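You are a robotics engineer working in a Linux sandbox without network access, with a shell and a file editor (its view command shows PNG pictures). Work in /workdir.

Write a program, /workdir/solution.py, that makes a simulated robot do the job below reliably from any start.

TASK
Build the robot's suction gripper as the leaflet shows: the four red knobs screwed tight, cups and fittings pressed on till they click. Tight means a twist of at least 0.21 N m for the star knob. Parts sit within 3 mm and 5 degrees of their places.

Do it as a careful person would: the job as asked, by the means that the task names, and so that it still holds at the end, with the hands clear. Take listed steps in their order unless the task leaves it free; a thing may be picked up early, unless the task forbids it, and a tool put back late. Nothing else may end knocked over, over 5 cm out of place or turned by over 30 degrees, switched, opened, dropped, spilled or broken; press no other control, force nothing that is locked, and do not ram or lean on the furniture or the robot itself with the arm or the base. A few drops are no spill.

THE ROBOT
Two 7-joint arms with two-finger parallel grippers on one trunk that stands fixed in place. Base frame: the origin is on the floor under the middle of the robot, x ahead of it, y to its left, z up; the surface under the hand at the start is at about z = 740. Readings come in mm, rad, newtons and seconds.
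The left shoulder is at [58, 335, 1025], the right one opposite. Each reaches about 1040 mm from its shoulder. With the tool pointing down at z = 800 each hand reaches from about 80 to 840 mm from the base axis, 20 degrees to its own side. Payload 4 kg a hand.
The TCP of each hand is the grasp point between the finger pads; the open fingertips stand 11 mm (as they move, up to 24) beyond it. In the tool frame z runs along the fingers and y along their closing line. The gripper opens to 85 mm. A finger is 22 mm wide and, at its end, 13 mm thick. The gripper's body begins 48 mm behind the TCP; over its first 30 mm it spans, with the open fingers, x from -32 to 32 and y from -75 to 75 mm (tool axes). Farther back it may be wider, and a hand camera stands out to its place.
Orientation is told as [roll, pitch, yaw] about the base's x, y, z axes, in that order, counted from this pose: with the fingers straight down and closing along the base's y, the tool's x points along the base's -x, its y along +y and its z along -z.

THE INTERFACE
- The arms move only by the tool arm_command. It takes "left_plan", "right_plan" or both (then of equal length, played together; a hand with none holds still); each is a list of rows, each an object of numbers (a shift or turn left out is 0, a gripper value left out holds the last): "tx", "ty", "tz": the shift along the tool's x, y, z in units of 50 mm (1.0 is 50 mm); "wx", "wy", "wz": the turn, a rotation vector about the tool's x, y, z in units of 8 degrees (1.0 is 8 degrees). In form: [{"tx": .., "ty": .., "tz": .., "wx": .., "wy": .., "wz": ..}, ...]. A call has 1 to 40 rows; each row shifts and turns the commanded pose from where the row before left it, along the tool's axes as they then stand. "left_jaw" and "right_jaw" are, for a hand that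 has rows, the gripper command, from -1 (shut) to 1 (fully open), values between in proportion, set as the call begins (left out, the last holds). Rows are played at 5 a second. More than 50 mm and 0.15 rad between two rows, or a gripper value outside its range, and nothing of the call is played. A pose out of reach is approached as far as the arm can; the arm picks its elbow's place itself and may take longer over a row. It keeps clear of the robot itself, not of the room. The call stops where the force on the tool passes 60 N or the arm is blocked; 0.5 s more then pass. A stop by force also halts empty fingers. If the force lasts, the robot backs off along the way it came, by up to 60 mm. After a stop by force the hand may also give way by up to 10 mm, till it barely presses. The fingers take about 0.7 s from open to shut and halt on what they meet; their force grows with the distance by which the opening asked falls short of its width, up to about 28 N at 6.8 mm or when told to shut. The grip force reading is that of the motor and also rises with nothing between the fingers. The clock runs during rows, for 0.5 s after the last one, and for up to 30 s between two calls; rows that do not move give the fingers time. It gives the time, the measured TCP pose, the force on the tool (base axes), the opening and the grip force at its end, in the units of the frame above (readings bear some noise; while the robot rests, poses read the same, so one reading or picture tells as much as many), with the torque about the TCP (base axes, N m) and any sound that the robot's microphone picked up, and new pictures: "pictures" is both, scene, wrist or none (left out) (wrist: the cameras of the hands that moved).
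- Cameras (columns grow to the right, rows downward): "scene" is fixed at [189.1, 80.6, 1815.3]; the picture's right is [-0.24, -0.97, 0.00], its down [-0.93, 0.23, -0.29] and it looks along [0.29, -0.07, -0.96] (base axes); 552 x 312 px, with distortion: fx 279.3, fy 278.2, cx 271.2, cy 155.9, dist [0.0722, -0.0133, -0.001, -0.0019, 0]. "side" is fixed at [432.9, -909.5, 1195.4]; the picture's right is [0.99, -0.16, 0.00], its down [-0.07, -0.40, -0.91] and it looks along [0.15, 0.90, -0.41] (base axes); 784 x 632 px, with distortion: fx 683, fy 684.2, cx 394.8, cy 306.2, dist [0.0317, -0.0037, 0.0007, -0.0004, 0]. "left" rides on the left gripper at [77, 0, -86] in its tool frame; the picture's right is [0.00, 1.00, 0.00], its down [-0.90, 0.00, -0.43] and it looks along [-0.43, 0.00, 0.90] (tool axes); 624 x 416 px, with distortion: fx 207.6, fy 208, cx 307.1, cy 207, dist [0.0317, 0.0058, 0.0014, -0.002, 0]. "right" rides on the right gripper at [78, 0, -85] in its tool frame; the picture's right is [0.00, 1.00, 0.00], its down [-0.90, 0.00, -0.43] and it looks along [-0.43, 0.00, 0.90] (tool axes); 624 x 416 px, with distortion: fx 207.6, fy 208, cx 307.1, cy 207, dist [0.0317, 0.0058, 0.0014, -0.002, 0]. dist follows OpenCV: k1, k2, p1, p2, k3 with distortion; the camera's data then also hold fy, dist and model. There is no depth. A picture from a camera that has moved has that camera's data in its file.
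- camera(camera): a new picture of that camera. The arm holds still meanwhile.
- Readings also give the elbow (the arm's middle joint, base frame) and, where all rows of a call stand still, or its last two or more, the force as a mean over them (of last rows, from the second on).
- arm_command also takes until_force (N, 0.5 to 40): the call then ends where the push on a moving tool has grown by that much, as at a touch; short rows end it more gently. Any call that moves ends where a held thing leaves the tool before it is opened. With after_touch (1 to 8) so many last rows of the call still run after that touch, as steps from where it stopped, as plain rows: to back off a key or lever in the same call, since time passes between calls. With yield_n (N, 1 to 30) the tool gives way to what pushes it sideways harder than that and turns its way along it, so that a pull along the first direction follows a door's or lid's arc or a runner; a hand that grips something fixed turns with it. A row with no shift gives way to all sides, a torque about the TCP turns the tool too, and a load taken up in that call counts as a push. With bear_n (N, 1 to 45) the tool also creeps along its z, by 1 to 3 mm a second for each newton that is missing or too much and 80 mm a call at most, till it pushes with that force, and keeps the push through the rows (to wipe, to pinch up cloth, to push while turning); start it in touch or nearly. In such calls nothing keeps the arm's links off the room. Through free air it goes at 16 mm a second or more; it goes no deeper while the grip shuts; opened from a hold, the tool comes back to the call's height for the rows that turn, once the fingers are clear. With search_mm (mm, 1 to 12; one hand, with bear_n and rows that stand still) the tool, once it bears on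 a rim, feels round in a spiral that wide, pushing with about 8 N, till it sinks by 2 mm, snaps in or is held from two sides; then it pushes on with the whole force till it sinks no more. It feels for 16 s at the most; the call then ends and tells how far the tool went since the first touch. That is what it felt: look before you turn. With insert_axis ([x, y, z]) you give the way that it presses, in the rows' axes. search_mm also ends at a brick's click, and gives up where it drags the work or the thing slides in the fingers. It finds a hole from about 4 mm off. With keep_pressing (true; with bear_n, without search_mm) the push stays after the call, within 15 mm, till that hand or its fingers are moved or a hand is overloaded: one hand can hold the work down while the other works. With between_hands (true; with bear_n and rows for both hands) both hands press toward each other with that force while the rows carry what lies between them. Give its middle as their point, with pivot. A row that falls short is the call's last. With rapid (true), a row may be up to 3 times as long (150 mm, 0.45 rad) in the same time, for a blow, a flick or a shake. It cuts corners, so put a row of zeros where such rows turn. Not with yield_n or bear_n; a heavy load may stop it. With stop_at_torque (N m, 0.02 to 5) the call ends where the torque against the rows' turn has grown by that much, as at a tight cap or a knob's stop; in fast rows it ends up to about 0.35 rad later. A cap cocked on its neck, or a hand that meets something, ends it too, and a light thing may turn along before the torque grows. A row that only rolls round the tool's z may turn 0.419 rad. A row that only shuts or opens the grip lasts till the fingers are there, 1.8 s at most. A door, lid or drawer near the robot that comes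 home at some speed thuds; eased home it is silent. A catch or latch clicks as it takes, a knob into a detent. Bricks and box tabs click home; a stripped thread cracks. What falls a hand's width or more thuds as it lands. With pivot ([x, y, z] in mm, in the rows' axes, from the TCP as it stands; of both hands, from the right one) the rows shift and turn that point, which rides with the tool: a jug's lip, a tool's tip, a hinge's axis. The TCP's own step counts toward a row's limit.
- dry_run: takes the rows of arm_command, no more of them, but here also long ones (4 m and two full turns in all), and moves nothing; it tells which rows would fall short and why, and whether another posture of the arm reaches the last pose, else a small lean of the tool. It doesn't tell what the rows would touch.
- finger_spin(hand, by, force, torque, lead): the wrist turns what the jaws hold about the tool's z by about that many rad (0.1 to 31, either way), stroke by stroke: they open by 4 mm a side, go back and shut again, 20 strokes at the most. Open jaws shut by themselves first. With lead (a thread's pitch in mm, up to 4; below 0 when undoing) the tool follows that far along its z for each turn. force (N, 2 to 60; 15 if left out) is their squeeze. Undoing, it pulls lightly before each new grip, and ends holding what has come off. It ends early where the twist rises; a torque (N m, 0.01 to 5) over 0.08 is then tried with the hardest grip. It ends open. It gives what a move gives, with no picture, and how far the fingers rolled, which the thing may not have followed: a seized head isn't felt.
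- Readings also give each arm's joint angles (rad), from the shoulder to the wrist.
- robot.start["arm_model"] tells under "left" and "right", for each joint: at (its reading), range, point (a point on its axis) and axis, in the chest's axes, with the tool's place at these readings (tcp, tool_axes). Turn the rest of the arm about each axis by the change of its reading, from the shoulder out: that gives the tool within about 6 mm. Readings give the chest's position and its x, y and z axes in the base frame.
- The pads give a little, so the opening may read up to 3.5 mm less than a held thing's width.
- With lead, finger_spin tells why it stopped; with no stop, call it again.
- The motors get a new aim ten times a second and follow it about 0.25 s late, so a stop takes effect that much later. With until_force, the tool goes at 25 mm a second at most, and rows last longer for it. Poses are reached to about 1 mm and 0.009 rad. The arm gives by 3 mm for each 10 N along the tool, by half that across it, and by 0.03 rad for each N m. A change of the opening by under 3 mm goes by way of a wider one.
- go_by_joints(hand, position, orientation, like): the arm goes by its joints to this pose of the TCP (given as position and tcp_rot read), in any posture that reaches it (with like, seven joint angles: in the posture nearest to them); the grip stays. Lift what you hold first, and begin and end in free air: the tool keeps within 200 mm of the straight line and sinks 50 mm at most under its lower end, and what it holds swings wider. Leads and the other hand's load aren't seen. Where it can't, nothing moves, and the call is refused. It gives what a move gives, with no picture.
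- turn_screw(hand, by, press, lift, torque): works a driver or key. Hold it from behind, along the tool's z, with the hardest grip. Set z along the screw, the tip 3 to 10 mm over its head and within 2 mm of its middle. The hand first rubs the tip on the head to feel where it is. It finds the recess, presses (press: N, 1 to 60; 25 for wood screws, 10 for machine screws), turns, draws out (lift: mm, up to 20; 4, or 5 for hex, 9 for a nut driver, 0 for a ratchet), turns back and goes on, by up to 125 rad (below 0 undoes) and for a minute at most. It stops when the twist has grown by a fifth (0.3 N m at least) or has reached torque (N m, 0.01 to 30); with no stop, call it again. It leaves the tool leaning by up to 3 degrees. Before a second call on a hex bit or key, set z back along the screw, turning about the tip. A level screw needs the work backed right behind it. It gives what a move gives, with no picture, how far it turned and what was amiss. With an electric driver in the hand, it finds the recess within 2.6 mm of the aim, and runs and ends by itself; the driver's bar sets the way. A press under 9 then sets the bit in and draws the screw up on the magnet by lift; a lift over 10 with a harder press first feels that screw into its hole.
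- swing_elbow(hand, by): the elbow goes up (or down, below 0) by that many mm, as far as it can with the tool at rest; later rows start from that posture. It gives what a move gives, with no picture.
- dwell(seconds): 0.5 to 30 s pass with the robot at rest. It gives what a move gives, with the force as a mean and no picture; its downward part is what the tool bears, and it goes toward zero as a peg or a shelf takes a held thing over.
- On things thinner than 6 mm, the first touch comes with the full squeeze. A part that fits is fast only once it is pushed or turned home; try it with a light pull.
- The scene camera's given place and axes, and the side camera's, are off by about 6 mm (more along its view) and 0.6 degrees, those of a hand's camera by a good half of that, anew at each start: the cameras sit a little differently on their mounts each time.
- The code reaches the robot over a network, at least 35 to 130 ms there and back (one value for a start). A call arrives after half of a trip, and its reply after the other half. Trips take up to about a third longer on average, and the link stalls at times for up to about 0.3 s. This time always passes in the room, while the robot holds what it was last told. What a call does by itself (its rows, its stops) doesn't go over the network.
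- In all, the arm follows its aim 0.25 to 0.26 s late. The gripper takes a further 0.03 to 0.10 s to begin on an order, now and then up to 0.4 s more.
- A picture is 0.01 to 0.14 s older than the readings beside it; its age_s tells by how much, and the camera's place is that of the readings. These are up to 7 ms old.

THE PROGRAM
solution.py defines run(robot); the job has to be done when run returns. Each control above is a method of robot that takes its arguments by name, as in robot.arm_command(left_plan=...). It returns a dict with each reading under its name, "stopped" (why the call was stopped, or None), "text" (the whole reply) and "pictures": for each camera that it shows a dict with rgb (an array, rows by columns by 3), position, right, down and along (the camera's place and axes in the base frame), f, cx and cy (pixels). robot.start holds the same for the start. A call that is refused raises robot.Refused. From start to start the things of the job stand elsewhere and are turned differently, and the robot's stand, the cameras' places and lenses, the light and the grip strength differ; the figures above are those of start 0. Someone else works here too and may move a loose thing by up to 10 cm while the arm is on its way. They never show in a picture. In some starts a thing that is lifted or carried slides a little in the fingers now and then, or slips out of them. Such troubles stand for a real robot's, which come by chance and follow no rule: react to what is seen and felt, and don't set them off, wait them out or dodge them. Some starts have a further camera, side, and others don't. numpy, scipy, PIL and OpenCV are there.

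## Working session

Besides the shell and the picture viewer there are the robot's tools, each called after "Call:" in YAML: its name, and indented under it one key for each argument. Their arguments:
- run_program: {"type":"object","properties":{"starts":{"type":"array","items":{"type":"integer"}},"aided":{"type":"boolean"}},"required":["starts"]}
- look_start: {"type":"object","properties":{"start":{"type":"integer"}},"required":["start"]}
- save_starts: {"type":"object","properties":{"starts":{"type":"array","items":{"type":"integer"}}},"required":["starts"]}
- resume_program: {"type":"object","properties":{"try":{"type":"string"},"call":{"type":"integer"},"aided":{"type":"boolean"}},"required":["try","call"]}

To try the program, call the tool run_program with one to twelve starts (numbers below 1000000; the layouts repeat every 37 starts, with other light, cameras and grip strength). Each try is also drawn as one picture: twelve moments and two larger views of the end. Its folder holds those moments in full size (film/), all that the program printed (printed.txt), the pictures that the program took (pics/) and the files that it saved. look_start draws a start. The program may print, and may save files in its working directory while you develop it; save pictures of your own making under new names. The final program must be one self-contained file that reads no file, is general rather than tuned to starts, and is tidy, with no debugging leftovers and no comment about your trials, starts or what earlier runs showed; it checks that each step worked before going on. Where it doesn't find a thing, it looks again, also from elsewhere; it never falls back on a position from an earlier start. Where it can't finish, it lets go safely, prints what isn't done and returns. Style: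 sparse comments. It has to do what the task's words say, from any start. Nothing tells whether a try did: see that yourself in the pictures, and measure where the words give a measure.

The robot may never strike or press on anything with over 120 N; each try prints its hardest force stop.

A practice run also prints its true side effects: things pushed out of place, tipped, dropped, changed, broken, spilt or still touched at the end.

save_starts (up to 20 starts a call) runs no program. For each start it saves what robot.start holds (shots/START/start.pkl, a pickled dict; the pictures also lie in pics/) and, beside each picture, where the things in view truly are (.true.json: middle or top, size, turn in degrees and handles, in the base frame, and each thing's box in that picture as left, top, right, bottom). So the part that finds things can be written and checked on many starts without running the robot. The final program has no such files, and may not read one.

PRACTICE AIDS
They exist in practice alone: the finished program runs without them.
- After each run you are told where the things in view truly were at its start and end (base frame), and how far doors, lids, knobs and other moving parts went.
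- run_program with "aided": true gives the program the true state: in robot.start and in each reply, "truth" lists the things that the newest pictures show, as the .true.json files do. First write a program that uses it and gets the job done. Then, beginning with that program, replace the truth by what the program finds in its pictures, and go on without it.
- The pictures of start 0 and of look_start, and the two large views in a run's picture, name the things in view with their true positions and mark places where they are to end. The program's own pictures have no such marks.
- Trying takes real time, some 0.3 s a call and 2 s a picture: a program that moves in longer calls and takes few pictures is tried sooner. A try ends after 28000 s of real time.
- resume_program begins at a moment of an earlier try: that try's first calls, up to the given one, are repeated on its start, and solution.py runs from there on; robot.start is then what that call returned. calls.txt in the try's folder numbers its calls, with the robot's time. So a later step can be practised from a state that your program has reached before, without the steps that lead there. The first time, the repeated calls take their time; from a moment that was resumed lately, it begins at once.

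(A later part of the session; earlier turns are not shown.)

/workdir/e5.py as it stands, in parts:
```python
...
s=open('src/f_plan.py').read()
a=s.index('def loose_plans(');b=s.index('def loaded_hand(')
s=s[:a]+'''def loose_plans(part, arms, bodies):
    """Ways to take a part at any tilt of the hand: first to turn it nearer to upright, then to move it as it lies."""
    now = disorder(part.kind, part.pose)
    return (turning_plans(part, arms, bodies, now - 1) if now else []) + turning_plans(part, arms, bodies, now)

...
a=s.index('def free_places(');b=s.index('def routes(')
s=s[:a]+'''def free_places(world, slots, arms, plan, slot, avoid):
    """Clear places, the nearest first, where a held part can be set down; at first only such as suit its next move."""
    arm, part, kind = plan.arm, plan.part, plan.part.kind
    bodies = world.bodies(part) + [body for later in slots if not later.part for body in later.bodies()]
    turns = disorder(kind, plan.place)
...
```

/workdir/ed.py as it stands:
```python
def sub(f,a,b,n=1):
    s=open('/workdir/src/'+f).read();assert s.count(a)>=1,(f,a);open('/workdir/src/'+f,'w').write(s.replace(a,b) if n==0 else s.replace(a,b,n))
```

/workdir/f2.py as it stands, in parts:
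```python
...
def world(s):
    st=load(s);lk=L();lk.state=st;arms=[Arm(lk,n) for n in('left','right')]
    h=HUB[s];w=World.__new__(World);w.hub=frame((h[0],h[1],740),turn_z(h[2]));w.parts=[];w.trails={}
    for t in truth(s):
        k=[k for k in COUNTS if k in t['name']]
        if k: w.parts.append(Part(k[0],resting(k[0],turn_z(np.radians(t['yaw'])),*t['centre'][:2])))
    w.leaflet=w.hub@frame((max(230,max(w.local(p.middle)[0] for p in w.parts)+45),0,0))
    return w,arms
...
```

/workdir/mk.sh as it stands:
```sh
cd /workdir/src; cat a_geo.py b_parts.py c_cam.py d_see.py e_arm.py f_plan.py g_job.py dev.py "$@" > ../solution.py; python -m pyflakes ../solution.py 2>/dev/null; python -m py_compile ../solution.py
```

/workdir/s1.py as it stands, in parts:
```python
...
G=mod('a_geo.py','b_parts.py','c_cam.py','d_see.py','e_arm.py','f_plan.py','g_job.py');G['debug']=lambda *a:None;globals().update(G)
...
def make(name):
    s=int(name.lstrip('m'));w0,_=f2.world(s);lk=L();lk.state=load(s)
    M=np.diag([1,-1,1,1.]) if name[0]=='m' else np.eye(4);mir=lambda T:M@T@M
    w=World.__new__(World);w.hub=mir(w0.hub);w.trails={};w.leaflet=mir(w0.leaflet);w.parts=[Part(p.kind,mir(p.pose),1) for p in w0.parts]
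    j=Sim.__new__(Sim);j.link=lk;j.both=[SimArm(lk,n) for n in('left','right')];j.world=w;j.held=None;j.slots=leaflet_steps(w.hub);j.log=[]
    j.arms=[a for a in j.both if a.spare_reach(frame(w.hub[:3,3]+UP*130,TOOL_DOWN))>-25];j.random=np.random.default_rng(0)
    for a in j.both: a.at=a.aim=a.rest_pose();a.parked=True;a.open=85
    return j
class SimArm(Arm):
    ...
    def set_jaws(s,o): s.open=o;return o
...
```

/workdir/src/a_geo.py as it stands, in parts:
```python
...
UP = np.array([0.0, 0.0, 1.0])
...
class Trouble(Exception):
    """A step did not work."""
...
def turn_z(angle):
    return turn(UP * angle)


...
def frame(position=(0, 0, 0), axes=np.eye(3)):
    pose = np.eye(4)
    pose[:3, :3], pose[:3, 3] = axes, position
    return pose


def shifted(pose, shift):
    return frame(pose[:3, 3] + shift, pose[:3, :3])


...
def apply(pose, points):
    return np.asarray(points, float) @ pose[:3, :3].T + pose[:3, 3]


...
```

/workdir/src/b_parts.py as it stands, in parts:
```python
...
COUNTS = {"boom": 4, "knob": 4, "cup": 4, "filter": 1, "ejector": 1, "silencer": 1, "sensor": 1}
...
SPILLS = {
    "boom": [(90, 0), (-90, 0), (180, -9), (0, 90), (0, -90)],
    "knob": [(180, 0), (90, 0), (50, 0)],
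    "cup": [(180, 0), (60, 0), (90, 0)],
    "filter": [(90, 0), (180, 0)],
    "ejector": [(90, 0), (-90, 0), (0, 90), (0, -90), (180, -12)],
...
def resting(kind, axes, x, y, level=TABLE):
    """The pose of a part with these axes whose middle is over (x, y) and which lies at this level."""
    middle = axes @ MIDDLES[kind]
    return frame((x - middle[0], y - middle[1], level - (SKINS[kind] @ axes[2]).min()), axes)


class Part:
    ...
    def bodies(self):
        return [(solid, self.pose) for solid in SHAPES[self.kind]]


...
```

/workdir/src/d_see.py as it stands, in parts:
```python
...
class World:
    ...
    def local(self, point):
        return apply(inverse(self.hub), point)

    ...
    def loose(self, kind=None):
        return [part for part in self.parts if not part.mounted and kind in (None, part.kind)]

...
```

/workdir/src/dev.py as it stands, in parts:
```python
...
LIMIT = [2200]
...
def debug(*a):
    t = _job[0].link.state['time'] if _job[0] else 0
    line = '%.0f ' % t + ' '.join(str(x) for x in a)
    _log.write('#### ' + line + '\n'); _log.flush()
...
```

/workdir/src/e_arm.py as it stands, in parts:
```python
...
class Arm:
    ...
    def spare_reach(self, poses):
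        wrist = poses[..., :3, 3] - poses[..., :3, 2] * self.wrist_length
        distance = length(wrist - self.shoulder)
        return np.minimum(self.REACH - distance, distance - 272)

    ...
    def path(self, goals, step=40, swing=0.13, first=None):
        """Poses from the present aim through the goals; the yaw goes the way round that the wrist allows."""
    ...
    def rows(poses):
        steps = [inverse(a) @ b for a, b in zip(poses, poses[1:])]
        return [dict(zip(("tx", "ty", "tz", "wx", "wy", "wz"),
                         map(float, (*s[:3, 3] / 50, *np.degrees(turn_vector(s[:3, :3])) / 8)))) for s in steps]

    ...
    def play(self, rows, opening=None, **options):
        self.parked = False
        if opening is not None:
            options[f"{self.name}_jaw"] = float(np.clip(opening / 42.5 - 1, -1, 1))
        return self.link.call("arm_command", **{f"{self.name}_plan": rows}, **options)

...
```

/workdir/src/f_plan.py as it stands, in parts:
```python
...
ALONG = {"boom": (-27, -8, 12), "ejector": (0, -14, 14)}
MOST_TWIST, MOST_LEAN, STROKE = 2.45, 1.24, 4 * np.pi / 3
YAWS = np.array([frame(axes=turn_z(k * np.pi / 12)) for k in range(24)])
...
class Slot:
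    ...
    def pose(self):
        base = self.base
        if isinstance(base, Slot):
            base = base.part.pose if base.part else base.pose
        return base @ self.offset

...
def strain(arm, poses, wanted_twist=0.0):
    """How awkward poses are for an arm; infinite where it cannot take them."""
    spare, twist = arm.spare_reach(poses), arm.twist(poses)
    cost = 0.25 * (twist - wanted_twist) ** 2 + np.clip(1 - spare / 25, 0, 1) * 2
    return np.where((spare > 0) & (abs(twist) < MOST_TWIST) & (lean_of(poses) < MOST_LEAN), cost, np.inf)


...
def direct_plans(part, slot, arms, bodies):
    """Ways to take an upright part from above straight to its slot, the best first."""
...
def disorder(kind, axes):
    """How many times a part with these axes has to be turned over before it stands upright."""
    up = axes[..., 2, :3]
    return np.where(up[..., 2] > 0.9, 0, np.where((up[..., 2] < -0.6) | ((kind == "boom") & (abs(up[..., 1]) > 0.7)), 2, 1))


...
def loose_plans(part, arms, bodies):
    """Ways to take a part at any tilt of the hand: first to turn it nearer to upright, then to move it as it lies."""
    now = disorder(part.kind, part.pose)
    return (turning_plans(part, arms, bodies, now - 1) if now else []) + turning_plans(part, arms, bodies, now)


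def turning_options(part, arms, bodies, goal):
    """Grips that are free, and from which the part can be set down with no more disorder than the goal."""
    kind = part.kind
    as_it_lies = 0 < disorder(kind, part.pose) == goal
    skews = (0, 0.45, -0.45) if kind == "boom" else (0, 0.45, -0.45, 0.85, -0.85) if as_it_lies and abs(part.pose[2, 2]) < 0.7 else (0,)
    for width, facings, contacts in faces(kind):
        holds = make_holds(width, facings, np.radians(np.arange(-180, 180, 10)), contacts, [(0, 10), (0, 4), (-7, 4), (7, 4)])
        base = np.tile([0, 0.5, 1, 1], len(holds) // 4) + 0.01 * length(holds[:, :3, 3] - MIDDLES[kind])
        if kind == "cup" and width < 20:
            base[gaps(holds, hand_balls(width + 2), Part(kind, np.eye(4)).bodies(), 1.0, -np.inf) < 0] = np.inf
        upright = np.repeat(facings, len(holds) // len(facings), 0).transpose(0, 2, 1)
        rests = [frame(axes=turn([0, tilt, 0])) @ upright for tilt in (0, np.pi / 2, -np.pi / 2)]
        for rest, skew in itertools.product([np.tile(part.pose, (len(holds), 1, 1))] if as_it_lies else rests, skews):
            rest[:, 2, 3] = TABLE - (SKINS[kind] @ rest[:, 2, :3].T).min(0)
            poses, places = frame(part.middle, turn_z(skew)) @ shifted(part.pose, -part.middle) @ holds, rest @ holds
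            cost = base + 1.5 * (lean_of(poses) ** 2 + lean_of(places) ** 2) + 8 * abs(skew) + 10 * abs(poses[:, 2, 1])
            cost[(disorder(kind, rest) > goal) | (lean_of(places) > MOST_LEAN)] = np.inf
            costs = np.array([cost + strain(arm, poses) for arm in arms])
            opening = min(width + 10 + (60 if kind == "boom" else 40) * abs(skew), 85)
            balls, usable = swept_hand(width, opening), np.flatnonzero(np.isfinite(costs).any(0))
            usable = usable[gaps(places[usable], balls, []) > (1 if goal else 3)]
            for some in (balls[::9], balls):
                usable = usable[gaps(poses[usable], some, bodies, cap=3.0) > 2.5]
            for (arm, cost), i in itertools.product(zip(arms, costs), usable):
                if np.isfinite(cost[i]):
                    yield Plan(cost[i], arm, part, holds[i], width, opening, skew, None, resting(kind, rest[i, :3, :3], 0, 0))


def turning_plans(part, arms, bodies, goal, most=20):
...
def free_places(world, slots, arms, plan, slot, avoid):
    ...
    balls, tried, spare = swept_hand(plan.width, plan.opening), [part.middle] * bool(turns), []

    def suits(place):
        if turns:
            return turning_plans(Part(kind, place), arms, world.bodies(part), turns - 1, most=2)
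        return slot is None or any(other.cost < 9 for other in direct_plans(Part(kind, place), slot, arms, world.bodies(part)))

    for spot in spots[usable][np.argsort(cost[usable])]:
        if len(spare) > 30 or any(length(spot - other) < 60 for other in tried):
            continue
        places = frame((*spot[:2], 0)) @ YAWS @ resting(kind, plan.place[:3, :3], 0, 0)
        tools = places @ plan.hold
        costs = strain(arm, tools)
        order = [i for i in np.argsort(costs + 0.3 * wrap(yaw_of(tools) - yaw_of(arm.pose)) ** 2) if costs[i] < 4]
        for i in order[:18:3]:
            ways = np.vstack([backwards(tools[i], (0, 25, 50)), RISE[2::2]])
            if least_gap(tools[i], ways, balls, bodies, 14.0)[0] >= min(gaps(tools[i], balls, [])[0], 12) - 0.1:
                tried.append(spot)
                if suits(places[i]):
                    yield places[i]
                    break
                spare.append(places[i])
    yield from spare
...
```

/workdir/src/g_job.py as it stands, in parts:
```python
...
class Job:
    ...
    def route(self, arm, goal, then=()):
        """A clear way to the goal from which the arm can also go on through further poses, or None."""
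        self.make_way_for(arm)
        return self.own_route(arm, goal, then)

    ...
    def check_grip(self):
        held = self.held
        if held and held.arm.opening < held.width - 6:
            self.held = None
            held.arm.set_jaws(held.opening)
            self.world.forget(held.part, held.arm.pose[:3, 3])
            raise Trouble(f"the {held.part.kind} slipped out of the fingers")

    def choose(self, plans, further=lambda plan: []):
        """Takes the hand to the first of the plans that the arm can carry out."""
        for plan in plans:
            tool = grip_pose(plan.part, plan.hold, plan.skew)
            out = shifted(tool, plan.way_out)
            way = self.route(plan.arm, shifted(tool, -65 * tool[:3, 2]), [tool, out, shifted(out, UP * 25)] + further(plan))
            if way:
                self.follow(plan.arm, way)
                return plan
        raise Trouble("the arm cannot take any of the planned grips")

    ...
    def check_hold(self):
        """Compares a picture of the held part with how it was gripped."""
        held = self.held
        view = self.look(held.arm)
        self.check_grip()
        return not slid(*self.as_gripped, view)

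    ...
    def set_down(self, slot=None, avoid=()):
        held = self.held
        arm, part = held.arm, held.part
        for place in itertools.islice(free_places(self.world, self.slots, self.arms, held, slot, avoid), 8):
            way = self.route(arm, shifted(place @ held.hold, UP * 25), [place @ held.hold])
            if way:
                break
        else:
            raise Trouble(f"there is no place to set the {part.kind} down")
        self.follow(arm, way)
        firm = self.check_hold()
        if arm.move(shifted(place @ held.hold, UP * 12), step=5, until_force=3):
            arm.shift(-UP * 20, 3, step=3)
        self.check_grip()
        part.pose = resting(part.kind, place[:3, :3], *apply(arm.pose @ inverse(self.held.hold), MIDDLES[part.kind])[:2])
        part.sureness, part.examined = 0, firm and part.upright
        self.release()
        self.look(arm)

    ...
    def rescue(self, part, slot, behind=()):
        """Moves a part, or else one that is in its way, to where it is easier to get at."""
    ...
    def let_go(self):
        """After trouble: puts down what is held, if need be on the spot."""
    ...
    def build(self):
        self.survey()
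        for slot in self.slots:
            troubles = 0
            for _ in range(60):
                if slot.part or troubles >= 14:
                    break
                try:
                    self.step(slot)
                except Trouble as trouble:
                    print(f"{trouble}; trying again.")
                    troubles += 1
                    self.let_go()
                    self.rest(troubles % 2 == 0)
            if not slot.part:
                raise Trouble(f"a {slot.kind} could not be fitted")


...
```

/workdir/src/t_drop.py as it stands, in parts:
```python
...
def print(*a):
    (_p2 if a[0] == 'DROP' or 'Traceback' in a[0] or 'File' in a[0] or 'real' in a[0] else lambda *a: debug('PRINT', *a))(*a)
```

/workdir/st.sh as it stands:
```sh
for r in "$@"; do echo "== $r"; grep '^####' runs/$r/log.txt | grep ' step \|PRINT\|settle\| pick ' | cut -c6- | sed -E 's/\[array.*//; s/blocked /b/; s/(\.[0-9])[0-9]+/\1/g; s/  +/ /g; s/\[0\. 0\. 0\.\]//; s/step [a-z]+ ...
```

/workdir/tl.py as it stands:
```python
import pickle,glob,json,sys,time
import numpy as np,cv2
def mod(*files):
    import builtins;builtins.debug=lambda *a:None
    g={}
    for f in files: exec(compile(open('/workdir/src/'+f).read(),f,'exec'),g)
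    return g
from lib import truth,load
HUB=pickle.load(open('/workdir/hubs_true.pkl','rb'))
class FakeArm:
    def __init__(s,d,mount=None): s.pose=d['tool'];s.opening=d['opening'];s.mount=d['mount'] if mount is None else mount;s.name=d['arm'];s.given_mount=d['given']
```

```bash
cd /workdir; cat > s4.py <<'E'
# s4.py layout kind spill x y : trace
from s1 import *
from scipy.spatial.transform import Rotation as R
lay,kind,si,x,y=sys.argv[1:6];G['print']=lambda m:None
np.set_printoptions(precision=1)
for yaw in (0,1.5,3,4.5):
    j=make(lay);w=j.world;p=w.loose(kind)[0];slot=next(s for s in j.slots if s.kind==kind)
    p.pose=resting(kind,turn_z(yaw)@R.from_euler('xy',SPILLS[kind][int(si)],degrees=True).as_matrix(),*apply(w.hub,[float(x),float(y),0])[:2]);k=0;o=[]
    while k<4 and p in w.parts and not direct_plans(p,slot,j.arms,w.bodies(p)):
        k+=1;p.sureness=1;P=loose_plans(p,j.arms,w.bodies(p));now=disorder(kind,p.pose)
        o.append('%d/%d'%(sum(disorder(kind,q.place)<now for q in P),len(P)))
        try: j.rescue(p,slot);o.append(j.log[-1]+str(w.local(p.middle)[:2].round())+'%.1f'%p.pose[2,2])
        except Trouble as t: p.failures+=1;o.append(str(t)[:22]+' '+j.log[-1]);j.let_go()
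    print(w.hub[:2,3],[a.name for a in j.arms],' '.join(o))
E
python s4.py 17 knob 0 200 -235; python s4.py 2 boom 4 -159 -190
```

```text
[610.  50.] ['left', 'right'] 0/6 kno:r/20[ 240. -425.]-1.0 8/16 kno:r/60[ 115. -500.]0.0 3/11 kno:r/20[ 115. -500.]1.0 0/8 kno:r[ 115. -475.]1.0
[610.  50.] ['left', 'right'] 1/8 kno:l/60[  40. -250.]0.0 1/9 kno:r[  40. -475.]0.0 2/10 kno:r[ -35. -500.]0.0 3/11 kno:r/30[ -10. -475.]1.0
[610.  50.] ['left', 'right'] 1/7 kno:l/60[  40. -250.]0.0 1/9 kno:r[  40. -475.]0.0 2/10 kno:r[ -35. -500.]0.0 3/11 kno:r/30[ -10. -475.]1.0
[610.  50.] ['left', 'right'] 2/8 kno:l/60[  40. -250.]0.0 1/9 kno:r[  40. -475.]0.0 2/10 kno:r[ -35. -500.]0.0 3/11 kno:r/30[ -10. -475.]1.0
[ 560. -100.] ['left', 'right'] 8/16 boo:l/40[-110.  250.]1.0
[ 560. -100.] ['left', 'right'] 8/16 boo:r/40[-110. -300.]1.0
[ 560. -100.] ['left', 'right'] 8/16 boo:r/40[-110. -300.]1.0
[ 560. -100.] ['left', 'right'] 8/16 boo:l/40[-110.  250.]1.0
```

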